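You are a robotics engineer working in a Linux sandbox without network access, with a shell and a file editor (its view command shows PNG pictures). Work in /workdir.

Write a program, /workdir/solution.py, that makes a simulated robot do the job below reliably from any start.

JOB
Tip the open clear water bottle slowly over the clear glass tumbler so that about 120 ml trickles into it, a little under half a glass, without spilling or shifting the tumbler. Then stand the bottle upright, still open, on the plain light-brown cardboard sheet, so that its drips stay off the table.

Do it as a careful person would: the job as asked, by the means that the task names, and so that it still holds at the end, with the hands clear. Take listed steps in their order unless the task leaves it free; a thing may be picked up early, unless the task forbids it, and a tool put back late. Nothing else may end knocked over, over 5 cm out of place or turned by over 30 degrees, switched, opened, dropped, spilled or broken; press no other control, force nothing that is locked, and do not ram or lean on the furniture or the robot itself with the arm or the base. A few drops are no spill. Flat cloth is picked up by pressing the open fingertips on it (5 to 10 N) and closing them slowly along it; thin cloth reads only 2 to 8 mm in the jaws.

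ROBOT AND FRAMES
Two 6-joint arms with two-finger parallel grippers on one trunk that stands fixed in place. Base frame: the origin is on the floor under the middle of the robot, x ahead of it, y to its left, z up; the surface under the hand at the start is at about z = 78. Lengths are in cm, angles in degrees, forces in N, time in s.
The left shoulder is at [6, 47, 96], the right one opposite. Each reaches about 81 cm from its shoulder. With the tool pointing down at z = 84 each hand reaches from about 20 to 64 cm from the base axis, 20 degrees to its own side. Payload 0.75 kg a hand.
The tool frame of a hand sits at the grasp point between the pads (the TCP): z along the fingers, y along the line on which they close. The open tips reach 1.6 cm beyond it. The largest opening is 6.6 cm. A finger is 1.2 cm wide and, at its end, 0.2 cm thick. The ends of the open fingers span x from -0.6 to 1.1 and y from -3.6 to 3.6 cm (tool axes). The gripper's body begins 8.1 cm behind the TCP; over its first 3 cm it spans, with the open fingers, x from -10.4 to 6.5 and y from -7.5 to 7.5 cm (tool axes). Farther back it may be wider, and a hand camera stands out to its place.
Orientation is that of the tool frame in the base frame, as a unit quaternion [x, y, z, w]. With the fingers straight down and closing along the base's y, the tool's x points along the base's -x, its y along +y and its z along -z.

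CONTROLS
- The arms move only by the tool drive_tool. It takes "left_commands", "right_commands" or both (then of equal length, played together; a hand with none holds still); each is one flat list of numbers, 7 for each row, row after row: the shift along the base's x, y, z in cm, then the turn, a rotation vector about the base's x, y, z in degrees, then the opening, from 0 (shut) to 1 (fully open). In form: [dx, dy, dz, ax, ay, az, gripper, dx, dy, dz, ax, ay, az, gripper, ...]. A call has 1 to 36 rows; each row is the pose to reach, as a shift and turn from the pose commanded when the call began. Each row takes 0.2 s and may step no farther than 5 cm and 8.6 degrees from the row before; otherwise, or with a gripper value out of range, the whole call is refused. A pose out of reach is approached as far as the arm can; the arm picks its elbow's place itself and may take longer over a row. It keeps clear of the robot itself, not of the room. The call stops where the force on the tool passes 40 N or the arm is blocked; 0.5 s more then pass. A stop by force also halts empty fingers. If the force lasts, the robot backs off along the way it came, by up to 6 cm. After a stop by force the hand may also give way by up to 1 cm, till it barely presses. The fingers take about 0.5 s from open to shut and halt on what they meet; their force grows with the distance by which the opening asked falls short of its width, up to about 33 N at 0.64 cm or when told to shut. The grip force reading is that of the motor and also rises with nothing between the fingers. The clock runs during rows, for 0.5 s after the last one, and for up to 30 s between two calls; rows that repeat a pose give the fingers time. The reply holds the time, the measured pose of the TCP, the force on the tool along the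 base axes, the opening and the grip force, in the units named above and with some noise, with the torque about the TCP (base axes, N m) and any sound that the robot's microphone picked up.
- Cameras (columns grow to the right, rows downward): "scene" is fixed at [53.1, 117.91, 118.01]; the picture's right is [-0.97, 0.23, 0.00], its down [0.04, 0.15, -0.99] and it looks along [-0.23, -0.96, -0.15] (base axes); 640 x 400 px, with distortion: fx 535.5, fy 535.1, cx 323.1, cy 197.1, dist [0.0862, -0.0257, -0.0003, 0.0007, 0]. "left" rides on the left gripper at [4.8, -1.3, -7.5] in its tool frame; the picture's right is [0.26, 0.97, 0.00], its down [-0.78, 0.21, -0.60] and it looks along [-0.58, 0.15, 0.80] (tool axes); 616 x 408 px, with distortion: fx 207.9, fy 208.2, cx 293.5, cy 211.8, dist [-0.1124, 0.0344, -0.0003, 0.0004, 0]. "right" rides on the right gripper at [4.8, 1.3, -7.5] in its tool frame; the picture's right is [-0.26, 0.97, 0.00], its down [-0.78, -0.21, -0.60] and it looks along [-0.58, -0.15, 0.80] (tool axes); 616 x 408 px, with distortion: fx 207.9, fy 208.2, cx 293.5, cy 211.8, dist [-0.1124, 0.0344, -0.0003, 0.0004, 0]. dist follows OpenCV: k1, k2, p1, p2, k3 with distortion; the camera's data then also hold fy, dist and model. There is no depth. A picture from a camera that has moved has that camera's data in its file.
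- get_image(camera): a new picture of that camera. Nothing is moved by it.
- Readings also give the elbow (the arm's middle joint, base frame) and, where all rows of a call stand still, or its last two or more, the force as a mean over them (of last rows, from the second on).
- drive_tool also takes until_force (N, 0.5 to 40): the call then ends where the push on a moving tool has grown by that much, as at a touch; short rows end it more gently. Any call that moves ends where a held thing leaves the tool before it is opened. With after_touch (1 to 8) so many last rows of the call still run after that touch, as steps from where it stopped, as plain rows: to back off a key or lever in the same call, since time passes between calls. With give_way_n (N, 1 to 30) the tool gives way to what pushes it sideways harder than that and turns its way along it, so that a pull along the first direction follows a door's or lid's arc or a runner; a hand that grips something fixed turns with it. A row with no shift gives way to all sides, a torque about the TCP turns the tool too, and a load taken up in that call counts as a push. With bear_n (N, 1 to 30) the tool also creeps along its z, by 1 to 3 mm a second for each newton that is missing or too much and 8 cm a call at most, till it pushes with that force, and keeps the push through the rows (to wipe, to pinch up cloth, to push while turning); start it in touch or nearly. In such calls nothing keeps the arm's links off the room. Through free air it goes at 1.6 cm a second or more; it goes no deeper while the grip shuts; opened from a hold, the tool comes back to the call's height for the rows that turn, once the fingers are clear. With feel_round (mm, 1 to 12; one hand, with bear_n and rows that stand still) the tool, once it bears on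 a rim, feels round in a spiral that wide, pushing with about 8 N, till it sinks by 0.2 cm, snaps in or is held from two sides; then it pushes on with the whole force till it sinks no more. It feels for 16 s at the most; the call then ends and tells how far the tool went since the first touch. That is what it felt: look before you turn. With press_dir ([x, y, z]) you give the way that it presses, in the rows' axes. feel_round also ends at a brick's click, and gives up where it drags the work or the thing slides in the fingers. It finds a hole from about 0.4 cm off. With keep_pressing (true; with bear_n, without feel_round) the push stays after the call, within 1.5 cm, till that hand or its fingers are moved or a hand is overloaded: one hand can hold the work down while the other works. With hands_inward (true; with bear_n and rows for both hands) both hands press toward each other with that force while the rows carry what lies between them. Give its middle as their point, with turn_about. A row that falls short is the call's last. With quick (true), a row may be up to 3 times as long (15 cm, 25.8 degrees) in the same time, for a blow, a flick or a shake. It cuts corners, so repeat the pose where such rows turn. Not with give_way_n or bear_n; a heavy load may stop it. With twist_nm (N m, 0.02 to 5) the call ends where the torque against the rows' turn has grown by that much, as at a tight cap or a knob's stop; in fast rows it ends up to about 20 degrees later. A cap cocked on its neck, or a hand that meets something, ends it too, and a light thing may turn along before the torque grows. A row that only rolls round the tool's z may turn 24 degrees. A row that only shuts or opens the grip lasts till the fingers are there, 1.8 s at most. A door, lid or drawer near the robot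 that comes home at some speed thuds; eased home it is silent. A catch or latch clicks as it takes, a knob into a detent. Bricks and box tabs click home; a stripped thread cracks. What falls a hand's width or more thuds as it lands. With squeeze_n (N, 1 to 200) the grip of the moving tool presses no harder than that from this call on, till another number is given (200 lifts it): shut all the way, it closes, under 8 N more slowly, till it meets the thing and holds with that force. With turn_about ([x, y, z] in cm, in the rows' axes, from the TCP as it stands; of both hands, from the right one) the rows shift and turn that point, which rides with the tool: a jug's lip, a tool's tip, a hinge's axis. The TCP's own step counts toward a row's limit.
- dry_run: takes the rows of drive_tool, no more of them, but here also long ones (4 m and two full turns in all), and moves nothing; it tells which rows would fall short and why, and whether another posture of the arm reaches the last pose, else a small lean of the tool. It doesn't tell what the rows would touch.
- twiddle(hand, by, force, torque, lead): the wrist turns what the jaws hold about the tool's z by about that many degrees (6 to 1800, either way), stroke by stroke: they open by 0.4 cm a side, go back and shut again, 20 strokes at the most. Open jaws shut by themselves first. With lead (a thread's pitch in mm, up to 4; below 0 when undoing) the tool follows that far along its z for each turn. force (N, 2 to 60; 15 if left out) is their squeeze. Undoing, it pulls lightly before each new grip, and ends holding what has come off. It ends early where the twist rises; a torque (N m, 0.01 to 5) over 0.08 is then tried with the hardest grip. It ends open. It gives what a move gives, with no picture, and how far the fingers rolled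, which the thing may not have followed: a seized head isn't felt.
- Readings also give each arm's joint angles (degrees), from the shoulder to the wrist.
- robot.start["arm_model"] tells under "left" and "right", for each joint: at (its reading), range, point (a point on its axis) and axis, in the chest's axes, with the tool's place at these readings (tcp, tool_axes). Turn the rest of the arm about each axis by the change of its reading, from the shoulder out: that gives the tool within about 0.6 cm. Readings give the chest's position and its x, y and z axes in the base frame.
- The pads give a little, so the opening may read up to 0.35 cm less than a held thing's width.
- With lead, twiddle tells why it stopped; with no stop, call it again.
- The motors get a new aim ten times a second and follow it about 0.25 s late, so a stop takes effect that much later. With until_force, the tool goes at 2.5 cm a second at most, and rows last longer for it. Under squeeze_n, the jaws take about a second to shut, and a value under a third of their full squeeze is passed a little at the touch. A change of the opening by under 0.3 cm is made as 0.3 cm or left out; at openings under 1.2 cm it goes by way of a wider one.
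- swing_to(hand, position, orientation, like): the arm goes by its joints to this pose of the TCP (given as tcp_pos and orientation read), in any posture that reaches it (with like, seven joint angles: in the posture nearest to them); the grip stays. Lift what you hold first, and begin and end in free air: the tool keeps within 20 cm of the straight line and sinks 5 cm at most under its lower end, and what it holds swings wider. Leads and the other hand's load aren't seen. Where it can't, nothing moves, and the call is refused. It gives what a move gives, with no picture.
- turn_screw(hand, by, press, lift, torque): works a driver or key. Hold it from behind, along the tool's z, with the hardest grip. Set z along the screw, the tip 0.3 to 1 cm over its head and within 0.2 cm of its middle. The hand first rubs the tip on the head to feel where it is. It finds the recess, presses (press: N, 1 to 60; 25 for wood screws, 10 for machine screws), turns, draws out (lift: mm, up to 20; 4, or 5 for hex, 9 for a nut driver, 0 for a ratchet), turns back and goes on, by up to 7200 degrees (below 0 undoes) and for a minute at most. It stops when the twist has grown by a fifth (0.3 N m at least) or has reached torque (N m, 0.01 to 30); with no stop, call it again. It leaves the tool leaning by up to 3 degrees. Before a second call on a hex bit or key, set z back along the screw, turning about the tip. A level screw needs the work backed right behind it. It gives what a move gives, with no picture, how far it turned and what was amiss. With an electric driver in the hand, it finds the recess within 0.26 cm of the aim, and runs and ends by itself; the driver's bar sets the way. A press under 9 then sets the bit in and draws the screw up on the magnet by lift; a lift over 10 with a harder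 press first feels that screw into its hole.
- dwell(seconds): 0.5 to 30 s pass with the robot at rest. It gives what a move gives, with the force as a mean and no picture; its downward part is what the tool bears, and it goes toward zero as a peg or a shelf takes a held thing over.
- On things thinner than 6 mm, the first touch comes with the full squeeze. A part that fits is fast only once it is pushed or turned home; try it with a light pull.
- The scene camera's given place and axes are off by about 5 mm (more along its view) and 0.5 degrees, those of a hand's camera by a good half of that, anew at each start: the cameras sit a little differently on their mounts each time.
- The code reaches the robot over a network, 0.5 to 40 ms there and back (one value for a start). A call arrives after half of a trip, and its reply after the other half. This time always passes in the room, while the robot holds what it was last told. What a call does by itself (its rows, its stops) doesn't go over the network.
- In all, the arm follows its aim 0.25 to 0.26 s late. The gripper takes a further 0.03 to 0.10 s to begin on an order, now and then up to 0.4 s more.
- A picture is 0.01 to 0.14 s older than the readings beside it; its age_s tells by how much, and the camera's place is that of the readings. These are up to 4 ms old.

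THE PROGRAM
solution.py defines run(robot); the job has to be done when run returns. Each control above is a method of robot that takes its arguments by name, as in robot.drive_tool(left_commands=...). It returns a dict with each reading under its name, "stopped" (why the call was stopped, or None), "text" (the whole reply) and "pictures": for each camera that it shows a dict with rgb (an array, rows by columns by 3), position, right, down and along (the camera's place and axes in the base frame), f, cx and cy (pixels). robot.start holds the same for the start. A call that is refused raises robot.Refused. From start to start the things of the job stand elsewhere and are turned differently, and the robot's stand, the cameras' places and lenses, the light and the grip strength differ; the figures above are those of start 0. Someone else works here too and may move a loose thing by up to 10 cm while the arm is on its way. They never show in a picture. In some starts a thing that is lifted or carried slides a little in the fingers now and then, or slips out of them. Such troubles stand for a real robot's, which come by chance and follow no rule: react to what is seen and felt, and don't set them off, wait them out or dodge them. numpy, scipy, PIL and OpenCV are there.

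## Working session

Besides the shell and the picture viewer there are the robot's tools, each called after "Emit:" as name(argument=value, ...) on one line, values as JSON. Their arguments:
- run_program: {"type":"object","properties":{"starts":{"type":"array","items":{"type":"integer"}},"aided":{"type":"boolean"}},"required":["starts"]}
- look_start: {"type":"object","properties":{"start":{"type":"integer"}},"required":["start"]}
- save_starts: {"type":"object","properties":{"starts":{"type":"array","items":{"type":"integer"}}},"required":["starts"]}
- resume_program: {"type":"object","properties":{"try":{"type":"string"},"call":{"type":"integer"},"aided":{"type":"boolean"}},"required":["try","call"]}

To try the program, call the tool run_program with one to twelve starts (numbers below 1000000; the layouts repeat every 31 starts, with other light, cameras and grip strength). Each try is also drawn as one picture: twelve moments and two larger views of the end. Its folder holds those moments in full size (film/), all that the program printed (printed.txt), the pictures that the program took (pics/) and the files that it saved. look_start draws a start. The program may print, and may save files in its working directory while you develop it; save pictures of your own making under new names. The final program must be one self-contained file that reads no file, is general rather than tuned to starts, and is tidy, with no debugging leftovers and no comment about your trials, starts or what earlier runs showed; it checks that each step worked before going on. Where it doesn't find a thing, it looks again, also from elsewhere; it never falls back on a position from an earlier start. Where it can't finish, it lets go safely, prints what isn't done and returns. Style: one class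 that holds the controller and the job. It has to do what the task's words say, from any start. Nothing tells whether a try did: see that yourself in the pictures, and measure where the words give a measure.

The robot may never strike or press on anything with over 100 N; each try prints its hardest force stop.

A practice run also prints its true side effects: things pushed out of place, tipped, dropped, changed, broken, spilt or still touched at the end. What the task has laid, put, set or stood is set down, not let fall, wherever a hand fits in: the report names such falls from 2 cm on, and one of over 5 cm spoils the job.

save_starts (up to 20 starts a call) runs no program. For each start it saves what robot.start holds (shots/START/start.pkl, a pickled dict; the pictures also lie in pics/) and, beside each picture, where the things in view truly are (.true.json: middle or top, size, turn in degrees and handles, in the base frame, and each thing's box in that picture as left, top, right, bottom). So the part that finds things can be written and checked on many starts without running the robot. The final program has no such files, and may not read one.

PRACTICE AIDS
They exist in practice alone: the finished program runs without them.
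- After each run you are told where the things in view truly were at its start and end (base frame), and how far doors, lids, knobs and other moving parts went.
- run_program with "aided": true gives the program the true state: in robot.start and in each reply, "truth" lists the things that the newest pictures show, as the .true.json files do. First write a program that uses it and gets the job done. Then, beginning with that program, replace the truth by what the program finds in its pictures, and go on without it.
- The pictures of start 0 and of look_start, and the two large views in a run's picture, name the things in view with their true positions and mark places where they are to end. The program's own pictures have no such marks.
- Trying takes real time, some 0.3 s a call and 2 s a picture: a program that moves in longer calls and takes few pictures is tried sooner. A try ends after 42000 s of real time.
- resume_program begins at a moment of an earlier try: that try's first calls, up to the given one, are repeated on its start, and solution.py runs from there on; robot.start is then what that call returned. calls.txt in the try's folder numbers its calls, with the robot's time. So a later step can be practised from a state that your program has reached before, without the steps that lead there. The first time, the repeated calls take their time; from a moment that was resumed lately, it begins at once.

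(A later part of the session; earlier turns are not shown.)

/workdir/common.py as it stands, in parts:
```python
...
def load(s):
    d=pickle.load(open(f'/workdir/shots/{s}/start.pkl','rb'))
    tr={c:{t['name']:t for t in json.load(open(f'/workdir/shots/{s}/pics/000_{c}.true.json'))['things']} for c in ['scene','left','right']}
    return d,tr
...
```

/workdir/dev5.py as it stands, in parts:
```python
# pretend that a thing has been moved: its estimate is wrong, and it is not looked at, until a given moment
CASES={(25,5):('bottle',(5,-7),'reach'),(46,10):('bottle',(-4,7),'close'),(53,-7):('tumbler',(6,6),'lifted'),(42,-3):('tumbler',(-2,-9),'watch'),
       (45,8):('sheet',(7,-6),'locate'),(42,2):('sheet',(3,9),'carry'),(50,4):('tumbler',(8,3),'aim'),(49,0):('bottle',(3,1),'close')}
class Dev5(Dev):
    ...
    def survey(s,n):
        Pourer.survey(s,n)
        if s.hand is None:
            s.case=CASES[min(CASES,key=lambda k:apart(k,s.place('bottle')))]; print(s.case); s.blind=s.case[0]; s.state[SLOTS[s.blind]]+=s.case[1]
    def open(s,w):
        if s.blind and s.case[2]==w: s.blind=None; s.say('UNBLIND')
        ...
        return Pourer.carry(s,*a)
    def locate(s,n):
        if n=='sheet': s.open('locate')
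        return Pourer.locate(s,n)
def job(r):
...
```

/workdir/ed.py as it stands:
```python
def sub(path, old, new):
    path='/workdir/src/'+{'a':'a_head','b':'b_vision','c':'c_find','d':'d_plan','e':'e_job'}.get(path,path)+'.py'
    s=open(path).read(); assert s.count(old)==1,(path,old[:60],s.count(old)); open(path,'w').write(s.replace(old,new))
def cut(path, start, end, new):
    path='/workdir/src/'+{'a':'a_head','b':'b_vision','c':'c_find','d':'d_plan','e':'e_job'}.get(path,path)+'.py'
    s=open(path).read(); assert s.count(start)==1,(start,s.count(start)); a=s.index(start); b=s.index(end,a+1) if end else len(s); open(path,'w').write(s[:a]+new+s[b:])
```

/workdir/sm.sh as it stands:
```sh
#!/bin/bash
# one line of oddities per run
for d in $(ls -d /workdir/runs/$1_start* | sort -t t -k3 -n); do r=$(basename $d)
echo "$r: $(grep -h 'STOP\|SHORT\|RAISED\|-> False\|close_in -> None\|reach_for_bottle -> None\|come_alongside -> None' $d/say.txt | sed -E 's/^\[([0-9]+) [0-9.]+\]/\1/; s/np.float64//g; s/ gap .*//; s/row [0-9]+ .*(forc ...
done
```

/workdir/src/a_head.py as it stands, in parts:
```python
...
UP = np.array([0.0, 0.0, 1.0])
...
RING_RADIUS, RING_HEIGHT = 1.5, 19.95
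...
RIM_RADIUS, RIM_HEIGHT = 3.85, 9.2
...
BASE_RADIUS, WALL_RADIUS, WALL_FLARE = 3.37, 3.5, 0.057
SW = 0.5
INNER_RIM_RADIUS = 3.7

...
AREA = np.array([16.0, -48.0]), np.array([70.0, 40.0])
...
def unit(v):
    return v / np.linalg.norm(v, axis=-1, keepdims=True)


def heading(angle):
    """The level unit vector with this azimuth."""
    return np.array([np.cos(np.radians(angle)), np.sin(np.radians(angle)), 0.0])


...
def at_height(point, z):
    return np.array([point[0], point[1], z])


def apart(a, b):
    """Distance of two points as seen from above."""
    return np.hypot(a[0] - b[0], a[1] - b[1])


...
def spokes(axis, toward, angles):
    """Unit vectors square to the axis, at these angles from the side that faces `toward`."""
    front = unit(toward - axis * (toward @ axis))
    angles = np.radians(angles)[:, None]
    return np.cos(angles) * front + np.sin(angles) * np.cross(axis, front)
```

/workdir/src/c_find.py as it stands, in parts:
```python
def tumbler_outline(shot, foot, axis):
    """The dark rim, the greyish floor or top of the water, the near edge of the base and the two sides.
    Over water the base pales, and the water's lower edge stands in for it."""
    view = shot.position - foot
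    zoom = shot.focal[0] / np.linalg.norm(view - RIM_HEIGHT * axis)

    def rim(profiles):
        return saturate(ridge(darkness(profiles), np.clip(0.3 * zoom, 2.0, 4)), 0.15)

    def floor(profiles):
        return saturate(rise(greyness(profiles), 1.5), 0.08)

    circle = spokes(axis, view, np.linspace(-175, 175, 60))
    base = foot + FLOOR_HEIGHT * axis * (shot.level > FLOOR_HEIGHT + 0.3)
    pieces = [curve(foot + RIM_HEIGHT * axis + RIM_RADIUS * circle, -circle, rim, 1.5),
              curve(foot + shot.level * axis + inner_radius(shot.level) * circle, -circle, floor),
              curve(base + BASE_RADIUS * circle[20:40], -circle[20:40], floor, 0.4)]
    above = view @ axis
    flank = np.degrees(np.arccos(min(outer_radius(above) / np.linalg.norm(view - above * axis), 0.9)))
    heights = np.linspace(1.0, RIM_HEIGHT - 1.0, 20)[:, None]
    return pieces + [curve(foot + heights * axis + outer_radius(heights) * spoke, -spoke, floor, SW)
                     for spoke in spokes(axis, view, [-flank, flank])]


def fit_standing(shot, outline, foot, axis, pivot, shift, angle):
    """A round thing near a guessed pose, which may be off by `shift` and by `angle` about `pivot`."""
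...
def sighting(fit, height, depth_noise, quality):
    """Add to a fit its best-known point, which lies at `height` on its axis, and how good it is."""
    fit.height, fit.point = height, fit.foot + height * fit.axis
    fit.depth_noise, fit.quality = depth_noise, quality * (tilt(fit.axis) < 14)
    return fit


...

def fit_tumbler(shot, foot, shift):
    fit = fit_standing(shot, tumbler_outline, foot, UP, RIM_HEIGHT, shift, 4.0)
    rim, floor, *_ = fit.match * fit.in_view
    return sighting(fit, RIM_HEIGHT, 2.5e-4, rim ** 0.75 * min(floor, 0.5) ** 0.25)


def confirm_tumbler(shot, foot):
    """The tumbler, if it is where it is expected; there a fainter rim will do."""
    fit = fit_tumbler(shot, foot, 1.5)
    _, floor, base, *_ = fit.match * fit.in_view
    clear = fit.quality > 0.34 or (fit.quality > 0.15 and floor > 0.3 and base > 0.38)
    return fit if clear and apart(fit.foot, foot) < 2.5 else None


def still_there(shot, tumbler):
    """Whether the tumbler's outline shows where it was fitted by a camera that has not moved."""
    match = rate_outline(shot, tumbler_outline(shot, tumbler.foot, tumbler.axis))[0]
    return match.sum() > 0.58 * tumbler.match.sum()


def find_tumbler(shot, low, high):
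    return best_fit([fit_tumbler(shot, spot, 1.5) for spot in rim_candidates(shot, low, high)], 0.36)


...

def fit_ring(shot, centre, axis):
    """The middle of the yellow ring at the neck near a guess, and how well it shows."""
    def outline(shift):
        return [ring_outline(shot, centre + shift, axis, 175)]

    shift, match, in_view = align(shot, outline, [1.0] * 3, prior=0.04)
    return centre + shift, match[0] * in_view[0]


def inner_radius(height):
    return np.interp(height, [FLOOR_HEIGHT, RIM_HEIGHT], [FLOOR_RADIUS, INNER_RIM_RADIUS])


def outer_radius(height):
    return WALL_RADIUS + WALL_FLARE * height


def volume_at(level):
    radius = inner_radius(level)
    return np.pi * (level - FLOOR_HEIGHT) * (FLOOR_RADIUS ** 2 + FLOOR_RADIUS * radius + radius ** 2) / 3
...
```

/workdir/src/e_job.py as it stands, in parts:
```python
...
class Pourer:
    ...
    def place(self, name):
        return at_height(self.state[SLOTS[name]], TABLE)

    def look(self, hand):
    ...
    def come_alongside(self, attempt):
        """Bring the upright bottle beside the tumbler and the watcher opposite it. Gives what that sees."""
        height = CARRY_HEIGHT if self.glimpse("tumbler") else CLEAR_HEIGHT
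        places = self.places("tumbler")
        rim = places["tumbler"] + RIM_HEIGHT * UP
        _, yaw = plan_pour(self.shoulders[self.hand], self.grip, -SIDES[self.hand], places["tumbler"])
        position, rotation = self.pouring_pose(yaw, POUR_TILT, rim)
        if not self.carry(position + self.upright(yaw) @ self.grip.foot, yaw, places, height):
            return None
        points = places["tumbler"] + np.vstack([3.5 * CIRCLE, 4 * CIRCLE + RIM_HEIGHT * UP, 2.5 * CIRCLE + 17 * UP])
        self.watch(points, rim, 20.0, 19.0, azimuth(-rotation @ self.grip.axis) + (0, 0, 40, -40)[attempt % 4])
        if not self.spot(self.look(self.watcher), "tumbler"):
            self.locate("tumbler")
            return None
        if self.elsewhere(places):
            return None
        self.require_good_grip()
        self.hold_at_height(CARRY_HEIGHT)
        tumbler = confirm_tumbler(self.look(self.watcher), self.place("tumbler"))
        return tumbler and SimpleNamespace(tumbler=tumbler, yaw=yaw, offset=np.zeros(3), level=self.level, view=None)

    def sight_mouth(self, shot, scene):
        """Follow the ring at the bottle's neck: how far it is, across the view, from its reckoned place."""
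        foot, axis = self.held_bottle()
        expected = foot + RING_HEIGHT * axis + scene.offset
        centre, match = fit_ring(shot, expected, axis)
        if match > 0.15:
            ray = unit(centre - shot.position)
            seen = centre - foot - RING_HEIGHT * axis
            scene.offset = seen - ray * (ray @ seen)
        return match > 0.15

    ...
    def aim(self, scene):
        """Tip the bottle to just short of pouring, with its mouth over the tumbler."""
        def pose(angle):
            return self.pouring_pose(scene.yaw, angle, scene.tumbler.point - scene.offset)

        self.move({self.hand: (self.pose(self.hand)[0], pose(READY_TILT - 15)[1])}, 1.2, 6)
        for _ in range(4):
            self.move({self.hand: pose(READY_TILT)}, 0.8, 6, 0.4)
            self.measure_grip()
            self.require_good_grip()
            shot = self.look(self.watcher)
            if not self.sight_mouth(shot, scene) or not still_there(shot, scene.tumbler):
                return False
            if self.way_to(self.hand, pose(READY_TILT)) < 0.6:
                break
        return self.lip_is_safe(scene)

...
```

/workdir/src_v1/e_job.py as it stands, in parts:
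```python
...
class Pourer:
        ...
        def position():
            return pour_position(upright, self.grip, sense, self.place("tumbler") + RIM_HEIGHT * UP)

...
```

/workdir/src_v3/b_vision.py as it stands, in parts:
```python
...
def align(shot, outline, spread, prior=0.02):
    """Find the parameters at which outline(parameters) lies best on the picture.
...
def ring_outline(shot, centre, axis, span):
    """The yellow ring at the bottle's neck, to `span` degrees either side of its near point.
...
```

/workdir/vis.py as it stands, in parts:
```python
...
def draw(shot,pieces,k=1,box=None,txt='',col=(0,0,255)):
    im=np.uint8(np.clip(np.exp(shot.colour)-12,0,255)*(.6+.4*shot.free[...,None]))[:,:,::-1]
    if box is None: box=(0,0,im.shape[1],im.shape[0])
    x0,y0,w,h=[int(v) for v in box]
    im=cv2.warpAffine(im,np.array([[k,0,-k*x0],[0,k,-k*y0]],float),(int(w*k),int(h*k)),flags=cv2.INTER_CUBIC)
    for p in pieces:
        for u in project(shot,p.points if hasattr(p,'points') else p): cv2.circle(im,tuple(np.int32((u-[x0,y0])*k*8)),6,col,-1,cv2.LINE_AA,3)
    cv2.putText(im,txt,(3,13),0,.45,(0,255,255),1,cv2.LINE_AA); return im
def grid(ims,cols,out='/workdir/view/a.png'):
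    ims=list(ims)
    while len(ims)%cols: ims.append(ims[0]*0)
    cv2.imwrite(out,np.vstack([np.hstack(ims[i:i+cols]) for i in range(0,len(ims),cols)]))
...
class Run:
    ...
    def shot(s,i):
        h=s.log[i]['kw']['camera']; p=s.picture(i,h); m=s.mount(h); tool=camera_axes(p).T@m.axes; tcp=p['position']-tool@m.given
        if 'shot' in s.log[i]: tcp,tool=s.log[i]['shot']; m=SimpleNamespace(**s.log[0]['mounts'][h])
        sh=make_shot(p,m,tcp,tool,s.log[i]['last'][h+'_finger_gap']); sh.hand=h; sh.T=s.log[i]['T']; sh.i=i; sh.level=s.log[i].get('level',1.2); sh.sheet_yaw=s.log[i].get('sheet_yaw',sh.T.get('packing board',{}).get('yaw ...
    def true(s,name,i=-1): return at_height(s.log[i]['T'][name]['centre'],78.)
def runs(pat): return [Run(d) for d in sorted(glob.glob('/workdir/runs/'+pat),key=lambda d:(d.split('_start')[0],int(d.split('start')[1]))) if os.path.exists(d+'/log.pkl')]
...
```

View /workdir/view/a.png

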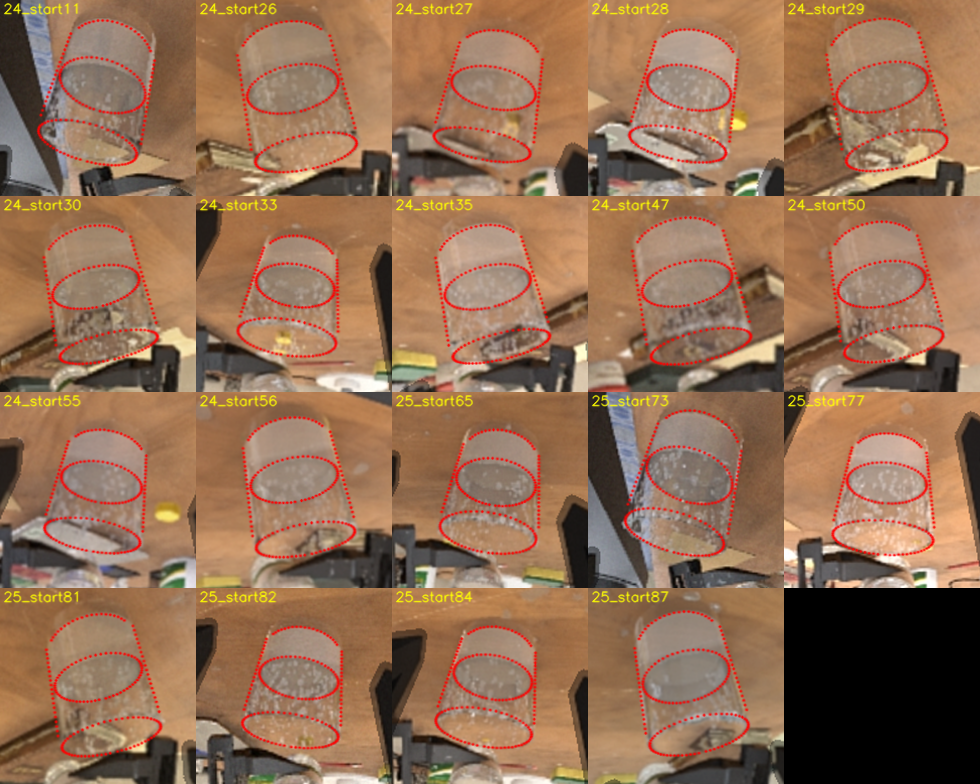

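```bash
cd /workdir; cat > t64.py <<'E'
# confirm_tumbler: true places against shifted guesses, in all watcher pictures that look for the tumbler
from vis import *
from multiprocessing import Pool
cv2.setNumThreads(1)
def one(name):
    r=Run(name); out=[]; rng=np.random.default_rng(r.start); last=[i for i,c in r.pics if 'trickle' in r.log[i]['where']][-1:]
    for i,h in r.pics:
        d=r.log[i]; w=d['where']
        if h==d.get('hand') or not(i in last or 'come_alongside' in w or ('moved' in w and 'carry' in w and 'stand_bottle' not in w)): continue
        sh=r.shot(i); t=r.true('tumbler',i); g=at_height(d['state'][16:18],78)
        if apart(g,t)>2 or (r.start==11 and i>130 and i not in last): continue
        if i in last: sh.level=4.3
        kind='wet' if sh.level>1.5 else 'top' if sh.position[2]>108 else 'side'
        for k,p in ((kind,g),('off',g+rng.uniform(3.5,10)*heading(rng.uniform(0,360)))):
            f=fit_tumbler(sh,p,1.5); out.append((name,i,k,f.match*f.in_view,f.quality,apart(f.foot,p),apart(f.foot,t)))
    return out
if __name__=='__main__':
    names=[os.path.basename(d) for p in ('019','020','024','025') for d in sorted(glob.glob('/workdir/runs/'+p+'*')) if os.path.exists(d+'/log.pkl')]
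    pickle.dump(sum(Pool(2).map(one,names),[]),open('t64.pkl','wb'))
E
export OMP_NUM_THREADS=1; python3 t64.py; python3 - <<'E'
from vis import *
R=pickle.load(open('t64.pkl','rb'))
for k in('top','side','wet','off'):
    X=[x for x in R if x[2]==k and (k!='off' or (x[5]<2.5 and x[6]>2))]; M=np.array([x[3] for x in X]); q=np.array([x[4] for x in X]); s=M@[1.5,1,.5,.5,.5]/4
    print(k,len(X),'median',np.median(M,0),'q',np.quantile(q,[0,.05,.2,.5,.95,1]),'s',np.quantile(s,[0,.05,.2,.5,.95,1]),'old',np.mean((q>.34)|((q>.15)&(M[:,1]>.3)&(M[:,2]>.38))).round(2),[np.mean(s>t).round(2) for t in(.28,.31,.34)])
    if k!='off': print('   wrong',[(x[0][4:],x[1],round(x[6],1),round(v,2)) for x,v in zip(X,s) if x[6]>2 and v>.28])
E
```

```text
top 214 median [0.5  0.53 0.55 0.54 0.62] q [0.04 0.27 0.42 0.5  0.56 0.58] s [0.15 0.33 0.48 0.53 0.59 0.61] old 0.94 [np.float64(0.95), np.float64(0.95), np.float64(0.94)]
   wrong [('start9', 125, np.float64(3.3), np.float64(0.36)), ('start47', 56, np.float64(2.1), np.float64(0.39))]
side 103 median [0.32 0.47 0.5  0.53 0.65] q [0.2  0.21 0.26 0.35 0.41 0.43] s [0.36 0.38 0.4  0.43 0.48 0.49] old 1.0 [np.float64(1.0), np.float64(1.0), np.float64(1.0)]
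   wrong []
wet 100 median [0.07 0.28 0.34 0.58 0.44] q [0.   0.   0.   0.12 0.37 0.39] s [0.   0.   0.   0.35 0.53 0.54] old 0.48 [np.float64(0.51), np.float64(0.51), np.float64(0.5)]
   wrong []
off 236 median [0.06 0.12 0.1  0.17 0.14] q [0.   0.   0.01 0.07 0.2  0.46] s [0.   0.   0.07 0.13 0.27 0.44] old 0.01 [np.float64(0.04), np.float64(0.03), np.float64(0.02)]
```

```bash
cd /workdir; cat > /tmp/e.py <<'E'
import sys; sys.path.insert(0,'/workdir')
from ed import *
cut('c','def fit_tumbler(','def still_there(','''def fit_tumbler(shot, foot, shift):
    fit = fit_standing(shot, tumbler_outline, foot, UP, RIM_HEIGHT, shift, 4.0)
    rim, floor, *_ = fit.match * fit.in_view
    return sighting(fit, RIM_HEIGHT, 6e-5 / np.clip(rim, 0.2, 0.5) ** 2, rim ** 0.75 * min(floor, 0.5) ** 0.25)


def confirm_tumbler(shot, foot, shift=1.5):
    """The tumbler, if it is where it is expected; there a fainter rim will do."""
    fit = fit_tumbler(shot, foot, shift)
    clear = np.average(fit.match * fit.in_view, weights=[3, 2, 1, 1, 1]) > 0.32 and fit.quality > 0.08
    return fit if clear and apart(fit.foot, foot) < 2.5 else None


''')
sub('c','floor, SW)','floor, 0.5)')
sub('a','SW = 0.5\n','')
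sub('e','confirm_tumbler(self.look(self.watcher), self.place("tumbler"))','confirm_tumbler(self.look(self.watcher), self.place("tumbler"), 0.5)')
cut('c','def fit_ring(','def inner_radius','''def fit_ring(shot, centre, axis):
    """The middle of the yellow ring at the neck near a guess, and how well it shows."""
    def outline(shift):
        return [ring_outline(shot, centre + shift, axis, 175)]

    shift, match, in_view = align(shot, outline, [1.0] * 3, prior=0.04)
    return centre + shift, match[0] * in_view[0]


def seek_ring(shot, centre, axis):
    """As fit_ring, but also farther round the guess if the ring isn't plain to see there."""
    fits = [fit_ring(shot, centre, axis)]
    if fits[0][1] < 0.25:
        around = spokes(unit(centre - shot.position), UP, np.arange(0, 360, 60))
        fits += [fit for fit in (fit_ring(shot, centre + 2 * way, axis) for way in around) if fit[1] > 0.25]
    return max(fits, key=lambda fit: fit[1])


''')
sub('e','def sight_mouth(self, shot, scene):','def sight_mouth(self, shot, scene, finder=fit_ring):')
sub('e','centre, match = fit_ring(shot, expected, axis)','centre, match = finder(shot, expected, axis)')
sub('e','if not self.sight_mouth(shot, scene) or not still_there','if not self.sight_mouth(shot, scene, seek_ring) or not still_there')
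E
python3 /tmp/e.py; export OMP_NUM_THREADS=1; python3 t55.py 024 025 | head -1; cat > t65.py <<'E'
from vis import *
for r in runs('024*')+runs('025*'):
    o=[]
    for i,h in r.pics:
        d=r.log[i]
        if 'aim' in d['where'] and h!=d['hand']:
            sh=r.shot(i); ft,ax=d['held']; e=ft+RING_HEIGHT*ax; c,m=seek_ring(sh,e,ax); u=unit(c-sh.position); o.append('%.2f:%.1f'%(m,np.linalg.norm((c-e)-u*(u@(c-e)))))
    print(r.name[1:],*o,end=' | ')
E
python3 t65.py; ls t2[0-9].py t1[0-9].py >/dev/null; grep -l "find_tumbler\|FINDERS" t*.py
```

```text
sum 529 [(0.8600000143051147, 'start11', 264), (0.8799999952316284, 'start11', 256), (0.8799999952316284, 'start73', 257), (0.8899999856948853, 'start11', 260)] [0.91 0.98 1.03] moved [0.23 0.44 0.54 0.64 0.74]
24_start11 0.52:0.2 0.42:0.2 0.42:0.2 | 24_start26 0.22:0.3 | 24_start27 0.26:0.3 | 24_start28 0.28:0.5 0.28:0.5 | 24_start29 0.25:0.6 0.22:0.7 | 24_start30 0.22:0.5 0.18:0.3 | 24_start33 0.41:0.7 0.42:0.6 | 24_start35 0.26:0.2 | 24_start47 0.26:0.5 0.20:0.5 | 24_start50 0.37:0.0 | 24_start55 0.23:0.4 | 24_start56 0.28:0.1 | 25_start62 0.50:0.6 | 25_start65 0.39:0.3 | 25_start73 0.51:0.2 0.49:0.1 0.45:0.2 | 25_start77 0.36:0.3 | 25_start81 0.25:0.2 | 25_start82 0.35:0.3 0.26:0.4 | 25_start84 0.47:0.1 | 25_start87 0.41:1.8 0.43:1.7 0.46:1.6 0.39:1.0 0.40:0.9 | t11.py
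t12.py
t14.py
t45.py
t46.py
t48.py
```

```bash
cd /workdir; sed -i 's/match.sum() > 0.58 \*/match.sum() > 0.65 */' src/c_find.py; cat > t66.py <<'E'
import sys,glob
from vis import *
import vis
if sys.argv[1]=='old':
    for f in sorted(glob.glob('/workdir/src_v3/[abcd]_*.py')): exec(compile(open(f).read(),f,'exec'),vis.__dict__)
from multiprocessing import Pool
cv2.setNumThreads(1)
def one(name):
    r=Run(name); out=[]
    for i,h in r.pics:
        d=r.log[i]
        if 'survey' in d['where'] and not d.get('hand'):
            sh=r.shot(i); f=vis.find_tumbler(sh,*AREA); t=r.true('tumbler',i)+9.2*UP
            out.append((name,i,f and apart(f.point,t),f and (f.point-t)@unit(t-sh.position)))
    return out
names=[os.path.basename(d) for p in ('019','020','024','025') for d in sorted(glob.glob('/workdir/runs/'+p+'*')) if os.path.exists(d+'/log.pkl')]
R=sum(Pool(2).map(one,names),[]); G=[x for x in R if x[2] is not None]
print(len(R),len(G),'depth',np.mean([x[3] for x in G]).round(2),np.std([x[3] for x in G]).round(2),[(x[0],x[1],round(x[2])) for x in G if x[2]>6],min(sum(x[0]==n for x in G) for n in names))
E
export OMP_NUM_THREADS=1; python3 t66.py old; python3 t66.py new; sed -i "s/s.case=CASES\[min(CASES,key=lambda k:apart(k,s.place('bottle')))\]/s.case=CASES[min(CASES,key=lambda k:apart(k,s.robot.true('water bottle')))]/" dev5.py; sed -i "s/    def locate(s,n):/    def seek(s,n,*a):/; s/return Pourer.locate(s,n)/return Pourer.seek(s,n,*a)/" dev5.py; sed -i "s/(46,10):('bottle',(-4,7),'close')/(46,10):('sheet',(7,-6),'locate')/" dev5.py;  ./build.sh dev1.py dev5.py
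```

```text
320 153 depth -0.37 3.13 [('019_start11', 4, 67), ('024_start11', 4, 67)] 2
320 153 depth 0.2 0.54 [] 2
1695 solution.py
```

Emit:
run_program(starts=[62,81,82,73,87], aided=true)

```text
start 62: the program ran to its end; ended at 364 s after 438 calls; force stops 0; side effects: none; picture: runs/026_start62/film.png
truly, at the start (base frame, cm): water bottle middle [46.4, 10.1, 88.6], turned -161.0 degrees; tumbler middle [34.4, 26.2, 82.6], turned 167.0 degrees; packing board middle [36.0, -23.8, 78.1], turned -129.0 degrees; kitchen scale tare button middle [54.4, -22.5, 79.9], slid to -0.0 (shut 0.0, open 0.2); middle table drawer middle [44.8, -2.5, 65.7], slid to 0.0 (shut 0.0, open 33.0)
truly, at the end (base frame, cm): water bottle middle [35.7, -20.6, 88.9], turned 117.0 degrees; tumbler middle [34.4, 26.2, 82.6], turned 167.0 degrees; packing board middle [36.0, -23.8, 78.1], turned -129.0 degrees; kitchen scale tare button middle [54.4, -22.5, 79.9], slid to -0.0 (shut 0.0, open 0.2); kitchen scale middle [63.0, -17.0, 78.9], turned -90.0 degrees
truly, parts that move: kitchen scale tare button slides from 0 (shut) to 2 (open) mm: -0 at the start, -0 to -0 on the way, -0 at the end; middle table drawer slides from 0 (shut) to 330 (open) mm: 0 at the start, 0 to 0 on the way, 0 at the end; poetry book cover turns from 0 (shut) to 180 (open) degrees: -0 at the start, -0 to -0 on the way, -0 at the end; left table drawer slides from 0 (shut) to 330 (open) mm: 0 at the start, 0 to 0 on the way, 0 at the end; spray bottle trigger turns from 0 (shut) to 20 (open) degrees: -0 at the start, -0 to -0 on the way, -0 at the end; right table drawer slides from 0 (shut) to 330 (open) mm: 0 at the start, 0 to 0 on the way, 0 at the end; history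 book cover turns from 0 (shut) to 180 (open) degrees: -0 at the start, -0 to -0 on the way, -0 at the end
('sheet', (7, -6), 'locate')
Starting anew: the bottle has slid in the fingers.
trickle True 120 ml; Poured about 120 ml; the bottle stands on the sheet.
left t 363.7 calls 439 stops 0

start 81: the program ran to its end; ended at 194 s after 272 calls; force stops 0; side effects: none; picture: runs/026_start81/film.png
truly, at the start (base frame, cm): water bottle middle [45.2, 7.8, 88.6], turned 146.0 degrees; tumbler middle [37.7, 22.6, 82.6], turned 111.0 degrees; packing board middle [32.4, -10.6, 78.1], turned -166.0 degrees; kitchen scale tare button middle [49.4, -22.5, 79.9], slid to -0.0 (shut 0.0, open 0.2); lid middle [58.0, 5.0, 78.6], turned -90.0 degrees; kitchen scale middle [58.0, -17.0, 78.9], turned -90.0 degrees; middle table drawer middle [39.8, -2.5, 65.7], slid to 0.0 (shut 0.0, open 33.0)
truly, at the end (base frame, cm): water bottle middle [31.7, -10.6, 88.9], turned 77.0 degrees; tumbler middle [37.7, 22.6, 82.6], turned 111.0 degrees; packing board middle [32.4, -10.6, 78.1], turned -166.0 degrees; kitchen scale tare button middle [49.4, -22.5, 79.9], slid to -0.0 (shut 0.0, open 0.2); index card middle [50.5, -35.0, 78.0], turned -85.0 degrees
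truly, parts that move: kitchen scale tare button slides from 0 (shut) to 2 (open) mm: -0 at the start, -0 to -0 on the way, -0 at the end; middle table drawer slides from 0 (shut) to 330 (open) mm: 0 at the start, 0 to 0 on the way, 0 at the end; poetry book cover turns from 0 (shut) to 180 (open) degrees: -0 at the start, -0 to -0 on the way, -0 at the end; spray bottle trigger turns from 0 (shut) to 20 (open) degrees: -0 at the start, -0 to -0 on the way, -0 at the end; desk fan vanes turns from 0 (shut) to 180 (open) degrees: -0 at the start, -0 to -0 on the way, -0 at the end; desk fan speed dial turns from 0 (shut) to 120 (open) degrees: 0 at the start, 0 to 0 on the way, 0 at the end; ink pad lid turns from 0 (shut) to 180 (open) degrees: 180 at the start, 180 to 180 on the way, 180 at the end; history book cover turns from 0 (shut) to 180 (open) degrees: -0 at the start, -0 to -0 on the way, -0 at the end
('sheet', (7, -6), 'locate')
trickle True 124 ml; Poured about 124 ml; the bottle stands on the sheet.
left t 193.5 calls 273 stops 0

start 82: the program ran to its end; ended at 172 s after 228 calls; force stops 0; side effects: none; picture: runs/026_start82/film.png
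truly, at the start (base frame, cm): water bottle middle [42.0, 2.3, 88.6], turned 162.0 degrees; tumbler middle [30.0, 6.3, 82.6], turned 66.0 degrees; packing board middle [32.5, -29.8, 78.1], turned 121.0 degrees; kitchen scale tare button middle [49.4, -27.5, 79.9], slid to -0.0 (shut 0.0, open 0.2); index card middle [50.5, -40.0, 78.0], turned -85.0 degrees; kitchen scale middle [58.0, -22.0, 78.9], turned -90.0 degrees; index card middle [60.5, -39.5, 78.0], turned -93.0 degrees
truly, at the end (base frame, cm): water bottle middle [33.1, -29.7, 88.9], turned 144.0 degrees; tumbler middle [30.0, 6.3, 82.6], turned 66.0 degrees; packing board middle [32.5, -29.8, 78.1], turned 121.0 degrees; kitchen scale tare button middle [49.4, -27.5, 79.9], slid to -0.0 (shut 0.0, open 0.2); index card middle [50.5, -40.0, 78.0], turned -85.0 degrees
truly, parts that move: kitchen scale tare button slides from 0 (shut) to 2 (open) mm: -0 at the start, -0 to -0 on the way, -0 at the end; spray bottle trigger turns from 0 (shut) to 20 (open) degrees: -0 at the start, -0 to -0 on the way, -0 at the end; poetry book cover turns from 0 (shut) to 180 (open) degrees: -0 at the start, -0 to -0 on the way, -0 at the end; middle table drawer slides from 0 (shut) to 330 (open) mm: 0 at the start, 0 to 0 on the way, 0 at the end; history book cover turns from 0 (shut) to 180 (open) degrees: -0 at the start, -0 to -0 on the way, -0 at the end; right table drawer slides from 0 (shut) to 330 (open) mm: 0 at the start, 0 to 0 on the way, 0 at the end
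('sheet', (3, 9), 'carry')
trickle True 122 ml; Poured about 122 ml; the bottle stands on the sheet.
right t 171.8 calls 229 stops 0

start 73: the program ran to its end; ended at 191 s after 239 calls; force stops 0; side effects: none; picture: runs/026_start73/film.png
truly, at the start (base frame, cm): water bottle middle [25.2, 4.7, 88.6], turned 20.0 degrees; tumbler middle [25.8, 19.9, 82.6], turned -82.0 degrees; packing board middle [30.9, -15.7, 78.1], turned -98.0 degrees; kitchen scale tare button middle [49.4, -27.5, 79.9], slid to -0.0 (shut 0.0, open 0.2)
truly, at the end (base frame, cm): water bottle middle [31.1, -12.8, 88.9], turned -21.0 degrees; tumbler middle [25.8, 19.9, 82.6], turned -82.0 degrees; packing board middle [30.9, -15.7, 78.1], turned -98.0 degrees; kitchen scale tare button middle [49.4, -27.5, 79.9], slid to -0.0 (shut 0.0, open 0.2); kitchen scale middle [58.0, -22.0, 78.9], turned -90.0 degrees; index card middle [50.5, -40.0, 78.0], turned -85.0 degrees
truly, parts that move: kitchen scale tare button slides from 0 (shut) to 2 (open) mm: -0 at the start, -0 to -0 on the way, -0 at the end; spray bottle trigger turns from 0 (shut) to 20 (open) degrees: -0 at the start, -0 to -0 on the way, -0 at the end; poetry book cover turns from 0 (shut) to 180 (open) degrees: -0 at the start, -0 to -0 on the way, -0 at the end; middle table drawer slides from 0 (shut) to 330 (open) mm: 0 at the start, 0 to 0 on the way, 0 at the end
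('bottle', (5, -7), 'reach')
Starting anew: things have been moved.
trickle True 116 ml; Poured about 116 ml; the bottle stands on the sheet.
right t 191.0 calls 240 stops 0

start 87: the program ran to its end; ended at 171 s after 245 calls; force stops 0; side effects: none; picture: runs/026_start87/film.png
truly, at the start (base frame, cm): water bottle middle [49.1, 0.4, 88.6], turned -50.0 degrees; tumbler middle [27.8, 14.5, 82.6], turned -54.0 degrees; packing board middle [34.0, -11.0, 78.1], turned -92.0 degrees; kitchen scale tare button middle [49.4, -27.5, 79.9], slid to -0.0 (shut 0.0, open 0.2); lid middle [58.0, 0.0, 78.6], turned -90.0 degrees; middle table drawer middle [39.8, -7.5, 65.7], slid to 0.0 (shut 0.0, open 33.0); kitchen scale middle [58.0, -22.0, 78.9], turned -90.0 degrees
truly, at the end (base frame, cm): water bottle middle [32.0, -11.6, 88.9], turned -35.0 degrees; tumbler middle [27.8, 14.5, 82.6], turned -54.0 degrees; packing board middle [34.0, -11.0, 78.1], turned -92.0 degrees; kitchen scale tare button middle [49.4, -27.5, 79.9], slid to -0.0 (shut 0.0, open 0.2); index card middle [50.5, -40.0, 78.0], turned -85.0 degrees
truly, parts that move: kitchen scale tare button slides from 0 (shut) to 2 (open) mm: -0 at the start, -0 to -0 on the way, -0 at the end; middle table drawer slides from 0 (shut) to 330 (open) mm: 0 at the start, 0 to 0 on the way, 0 at the end; spray bottle trigger turns from 0 (shut) to 20 (open) degrees: -0 at the start, -0 to -0 on the way, -0 at the end; poetry book cover turns from 0 (shut) to 180 (open) degrees: -0 at the start, -0 to -0 on the way, -0 at the end; left table drawer slides from 0 (shut) to 330 (open) mm: 0 at the start, 0 to 0 on the way, 0 at the end; desk fan speed dial turns from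 0 (shut) to 120 (open) degrees: 0 at the start, 0 to 0 on the way, 0 at the end
('bottle', (3, 1), 'close')
trickle True 118 ml; Poured about 118 ml; the bottle stands on the sheet.
left t 171.0 calls 246 stops 0
```

```bash
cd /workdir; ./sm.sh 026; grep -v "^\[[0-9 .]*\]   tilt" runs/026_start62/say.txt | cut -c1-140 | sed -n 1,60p
```

```text
026_start62: 45 carry False left;100 aim False left;123 aim RAISED Setback the bottle has slid in the ;123 pour RAISED Setback the bottle has slid in the;215 glimpse tumbler False left;
026_start73: 28 reach_for_bottle RAISED Setback things have bee;28 take_bottle RAISED Setback things have beend;
026_start81: 43 glimpse tumbler False left;
026_start82: 183 carry False right;
026_start87: 
[7 6.0] survey  -> None None b[-1.14 -0.95] t[-0.71 -0.65] s[ 5.91 -5.99]
[16 20.2] reach_for_bottle  -> -13.957139431878318 left
[27 28.1] close_in  -> ok left TRUE [46.4, 10.1, 88.6] 0
[28 29.7] set_fingers  -> None left
[29 29.7] measure_grip  -> True left gap 5.66 grip [-0.2  0.1  0.3] [-0.  0.  0.] mid [46.6  9.3 88.7] tilt 0.9 q 0.36 TRUE [46.5, 10.1, 88.
[33 32.8] measure_grip  -> True left gap 5.66 grip [-0.2  0.1  0.3] [ 0. -1. -0.] mid [46.5  9.5 90.1] tilt 1.0 q 0.39 TRUE [46.4, 10.3, 90.
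[35 34.0] measure_grip  -> True left gap 5.66 grip [-0.1  0.1  0.3] [-0. -1.  0.] mid [46.5  9.2 92.4] tilt 1.0 q 0.38 TRUE [46.3, 10.1, 92.
[35 34.0] lift  -> None left gap 5.66 grip [-0.1  0.1  0.3] [-0. -1.  0.] mid [46.5  9.2 92.4] tilt 1.0
[35 34.0] take_bottle  -> None left
[38 38.5] glimpse ['tumbler'] -> True left
[40 40.1] measure_grip  -> True left gap 5.63 grip [-0.1  0.1  0.3] [-0. -1.  0.] mid [46.2  8.9 96.3] tilt 0.9 q 0.38 TRUE [46.4, 10.1, 96.
[44 42.9] measure_grip  -> True left gap 5.63 grip [-0.1  0.1  0.3] [ 0. -1. -0.] mid [ 46.3   8.7 103.1] tilt 0.9 q 0.41 TRUE [46.5, 10.0, 
[45 42.9] carry  -> False left
[45 42.9] come_alongside  -> None left gap 5.63 grip [-0.1  0.1  0.3] [ 0. -1. -0.] mid [ 46.3   8.7 103.1] tilt 0.9
[46 42.9] glimpse ['tumbler'] -> True left
[52 50.7] measure_grip  -> True left gap 5.63 grip [-0.1  0.1  0.3] [ 0. -1. -0.] mid [46.4  8.6 98.5] tilt 1.0 q 0.37 TRUE [46.6, 9.9, 98.4
[55 52.6] measure_grip  -> True left gap 5.5 grip [ 0.3  0.2 -0. ] [-0. -3.  0.] mid [ 46.2   8.9 102.9] tilt 2.7 q 0.46 TRUE [46.3, 10.1, 1
[59 55.6] measure_grip  -> True left gap 5.5 grip [ 0.3  0.2 -0. ] [-0. -3.  0.] mid [ 46.5  17.1 103.3] tilt 1.0 q 0.48 TRUE [46.4, 18.3, 1
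[63 59.0] measure_grip  -> True left gap 5.41 grip [ 0.9  0.2 -0.2] [-0. -5.  0.] mid [ 46.3  25.5 102.7] tilt 1.2 q 0.52 TRUE [45.9, 26.4, 
[67 61.9] measure_grip  -> True left gap 5.41 grip [ 0.9  0.2 -0.2] [-0. -5.  0.] mid [ 46.5  33.  103. ] tilt 0.9 q 0.52 TRUE [45.8, 33.7, 
[71 64.8] measure_grip  -> True left gap 5.41 grip [ 0.9  0.2 -0.2] [-0. -5.  0.] mid [46.7 32.5 98.3] tilt 1.0 q 0.52 TRUE [46.0, 33.4, 98.
[75 67.3] measure_grip  -> True left gap 5.41 grip [ 0.9  0.2 -0.2] [-0. -5.  0.] mid [46.8 33.  93.1] tilt 0.9 q 0.52 TRUE [46.1, 33.8, 93.
[76 67.3] carry  -> True left
[85 77.8] glimpse ['tumbler'] -> True left
[85 77.8] locate ['tumbler'] -> None left
[85 77.8] come_alongside  -> None left gap 5.41 grip [ 0.9  0.2 -0.2] [-0. -5.  0.] mid [46.6 32.9 92.9] tilt 0.9
[86 77.8] glimpse ['tumbler'] -> True left
[88 79.4] measure_grip  -> True left gap 5.41 grip [ 0.9  0.2 -0.2] [-0. -5.  0.] mid [46.3 31.5 92.9] tilt 1.0 q 0.51 TRUE [45.7, 32.3, 92.
[89 79.4] carry  -> True left
[93 83.0] come_alongside  -> ok left gap 5.41 grip [ 0.9  0.2 -0.2] [-0. -5.  0.] mid [46.3 31.6 92.8] tilt 1.0 match [0.32 0.43 0.51 0.34 0
[99 91.4] measure_grip  -> True left gap 5.44 grip [ 0.9  0.1 -0.2] [-0. -5.  0.] mid [46.6 31.7 90.6] tilt 59.9 q 0.54 TRUE [46.0, 32.6, 90
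[100 91.4] aim  -> False left gap 5.44 grip [ 0.9  0.1 -0.2] [-0. -5.  0.] mid [46.6 31.7 90.6] tilt 59.9
[107 99.6] measure_grip  -> True left gap 5.41 grip [ 0.9  0.2 -0.2] [-0. -5.  0.] mid [46.9 31.8 93.6] tilt 0.9 q 0.53 TRUE [46.2, 32.5, 93
[110 103.4] glimpse ['tumbler'] -> True left
[111 103.4] measure_grip  -> True left gap 5.41 grip [ 0.9  0.2 -0.2] [-0. -5.  0.] mid [46.9 31.9 93.6] tilt 1.0 q 0.53 TRUE [46.1, 32.6, 9
[112 103.4] carry  -> True left
[117 108.4] come_alongside  -> ok left gap 5.41 grip [ 0.9  0.2 -0.2] [-0. -5.  0.] mid [46.8 32.  93.6] tilt 0.9 match [0.23 0.53 0.54 0.45
[123 117.2] measure_grip  -> True left gap 5.34 grip [ 1.4  0.3 -0.4] [ 0. -8. -1.] mid [47.  32.2 90.5] tilt 58.8 q 0.50 TRUE [46.3, 33.0, 
[123 117.2] aim RAISED Setback the bottle has slid in the fingers
[123 117.2] pour RAISED Setback the bottle has slid in the fingers
[130 126.1] measure_grip  -> True left gap 5.34 grip [ 1.4  0.2 -0.4] [ 0. -8. -1.] mid [46.9 32.3 97.1] tilt 1.0 q 0.51 TRUE [46.2, 32.9, 9
[134 128.7] measure_grip  -> True left gap 5.34 grip [ 1.4  0.2 -0.4] [ 0. -8. -1.] mid [ 47.   32.1 103.3] tilt 0.9 q 0.51 TRUE [46.3, 32.7
[138 131.8] measure_grip  -> True left gap 5.28 grip [ 1.7  0.2 -0.4] [ 0. -9. -1.] mid [ 46.3  24.7 103.7] tilt 2.2 q 0.52 TRUE [45.8, 25.4
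[142 134.5] measure_grip  -> True left gap 5.28 grip [ 1.7  0.3 -0.4] [ 0. -9. -1.] mid [ 46.8  16.7 103.2] tilt 1.0 q 0.50 TRUE [46.5, 17.5
[146 137.3] measure_grip  -> True left gap 5.28 grip [ 2.3  0.3 -0.2] [  0. -13.  -1.] mid [ 46.2   9.3 102.3] tilt 4.1 q 0.46 TRUE [46.1, 1
[149 139.0] measure_grip  -> True left gap 5.28 grip [ 2.3  0.3 -0.2] [  0. -13.  -1.] mid [46.4  9.2 98.8] tilt 1.3 q 0.46 TRUE [46.2, 10.0
[153 141.4] measure_grip  -> True left gap 5.28 grip [ 2.3  0.3 -0.2] [  0. -13.  -1.] mid [46.3  9.4 93. ] tilt 0.8 q 0.46 TRUE [46.1, 10.2
[154 141.4] carry  -> True left
[164 151.8] set_fingers  -> None left
[173 161.5] back_off  -> None left
[173 161.5] set_down  -> None left
[173 161.5] put_away  -> None left
[184 177.9] survey  -> None left b[ 0.48 -0.92] t[ 0.38 -0.71] s[ 0.77 -0.36]
[193 191.6] reach_for_bottle  -> -13.918006790111718 left
[204 199.3] close_in  -> ok left TRUE [44.9, 10.0, 88.6] 0
[205 200.9] set_fingers  -> None left
[206 200.9] measure_grip  -> True left gap 5.63 grip [-0.   0.1  0.2] [-0.  0.  0.] mid [45.5  9.4 88.6] tilt 0.6 q 0.39 TRUE [44.9, 10.0, 8
[210 204.0] measure_grip  -> True left gap 5.6 grip [-0.   0.1  0.1] [-0. -1.  0.] mid [45.3  9.7 90.2] tilt 0.9 q 0.39 TRUE [44.7, 10.3, 90
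[212 205.4] measure_grip  -> True left gap 5.6 grip [-0.   0.1  0.1] [-0. -1.  0.] mid [45.3  9.5 93. ] tilt 0.6 q 0.39 TRUE [44.7, 10.2, 93
[212 205.4] lift  -> None left gap 5.6 grip [-0.   0.1  0.1] [-0. -1.  0.] mid [45.3  9.5 93. ] tilt 0.6
```

View /workdir/runs/026_start62/film.png

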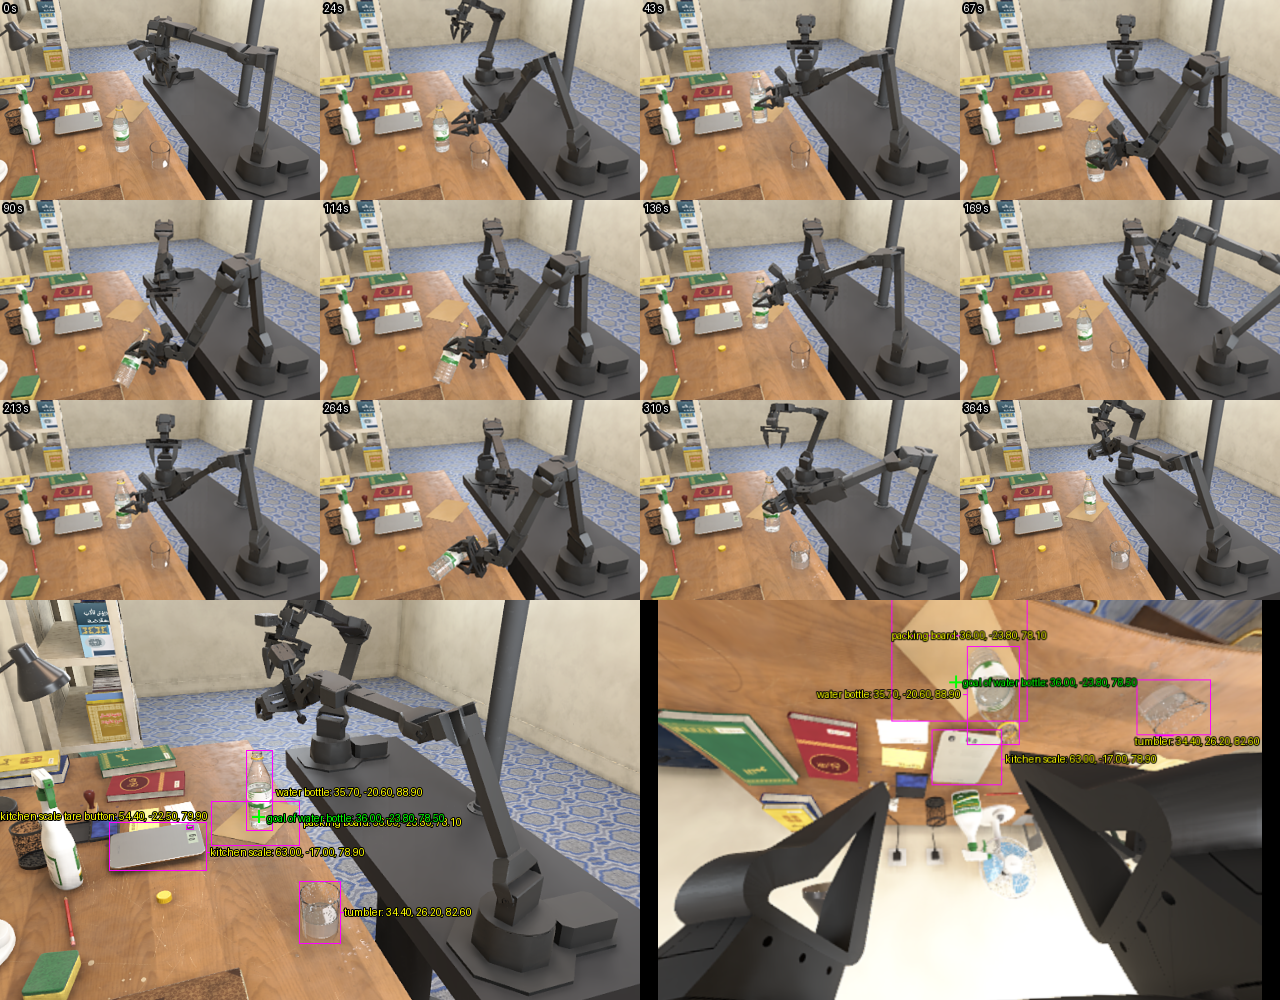

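```bash
cd /workdir; cat > t67.py <<'E'
from vis import *
import sys
r=Run(sys.argv[1]); ims=[]
for i in map(int,sys.argv[2:]):
    i=max(k for k,h in r.pics if k<=i and h!=r.log[k]['hand']); d=r.log[i]; sh=r.shot(i); g=at_height(d['state'][16:18],78); f=fit_tumbler(sh,g,1.5); t=r.true('tumbler',i)
    o=tumbler_outline(sh,f.foot,f.axis); txt=''
    if d.get('held'):
        ft,ax=d['held']; c,m=seek_ring(sh,ft+RING_HEIGHT*ax,ax); o.append(ring_outline(sh,c,ax,175)); txt=f'ring {m:.2f} {c-ft-RING_HEIGHT*ax}'
    print(i,d['where'][3:5],'guess',(g-t)[:2],'fit',f.foot-t,f.match*f.in_view,round(f.quality,2),txt)
    ims.append(draw(sh,o,.8,txt=str(i)))
grid(ims,2)
E
python3 t67.py 026_start62 38 41 45 81 100 124; grep -v "^\[[0-9 .]*\]   tilt\|measure_grip" runs/026_start62/say.txt | cut -c1-100 | sed -n 36,60p
```

```text
38 ['g', 'come_alongside'] guess [-0.28 -0.62] fit [-1.26 -0.19  0.47] [0.17 0.34 0.64 0.75 0.12] 0.2 ring 0.28 [ 0.38 -0.25  0.68]
41 ['carry', 'carry'] guess [-0.81 -0.7 ] fit [ 1.95 -1.72  0.88] [0.08 0.34 0.45 0.54 0.5 ] 0.11 ring 0.27 [ 0.79 -0.89  0.86]
45 ['carry', 'carry'] guess [-0.81 -0.7 ] fit [ 2.08 -1.24  0.08] [0.43 0.48 0.46 0.27 0.58] 0.44 ring 0.00 [ 0.  0. -0.]
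80 ['come_alongside', 'g'] guess [ 2.1  -1.37] fit [ 4.57 -1.76  0.58] [0.21 0.54 0.55 0.47 0.52] 0.26 ring 0.02 [ 0.03  0.08 -0.57]
100 ['g', 'pour'] guess [ 2.28 -1.3 ] fit [ 2.92 -0.58 -0.08] [0.25 0.43 0.52 0.33 0.59] 0.29 ring 0.04 [-0.34  0.16 -0.11]
117 ['come_alongside', 'g'] guess [ 2.44 -1.09] fit [ 3.02 -0.89  0.05] [0.23 0.53 0.54 0.46 0.49] 0.28 ring 0.14 [-0.54  0.61 -0.09]
[232 222.7] carry  -> True left
[240 231.6] come_alongside  -> ok left gap 5.6 grip [0.2 0.2 0.1] [ 0. -4. -0.] mid [45.4 32.4 93.1]
[247 240.0] aim  -> True left gap 5.6 grip [0.2 0.1 0.1] [ 0. -4. -0.] mid [45.8 31.4 90.7] tilt 59.
[354 286.8] trickle  -> True left gap 5.6 grip [0.2 0.1 0.1] [ 0. -4. -0.] mid [46.1 31.3 90.7] tilt
[360 293.7] pour  -> None left
[365 301.7] glimpse ['sheet'] -> True left
[408 330.5] carry  -> True left
[408 330.5] UNBLIND
[411 333.8] glimpse ['sheet'] -> True left
[422 345.2] set_fingers  -> None left
[432 356.2] back_off  -> None left
[432 356.2] set_down  -> None left
[432 356.2] stand_bottle  -> None left TRUE [35.7, -20.6, 88.9] 0
[435 359.2] glimpse ['bottle'] -> True left
[435 359.2] locate ['bottle'] -> None left
[436 359.2] on_sheet  -> True left
[436 359.2] put_away  -> None left
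[438 363.7] withdraw  -> None left
```

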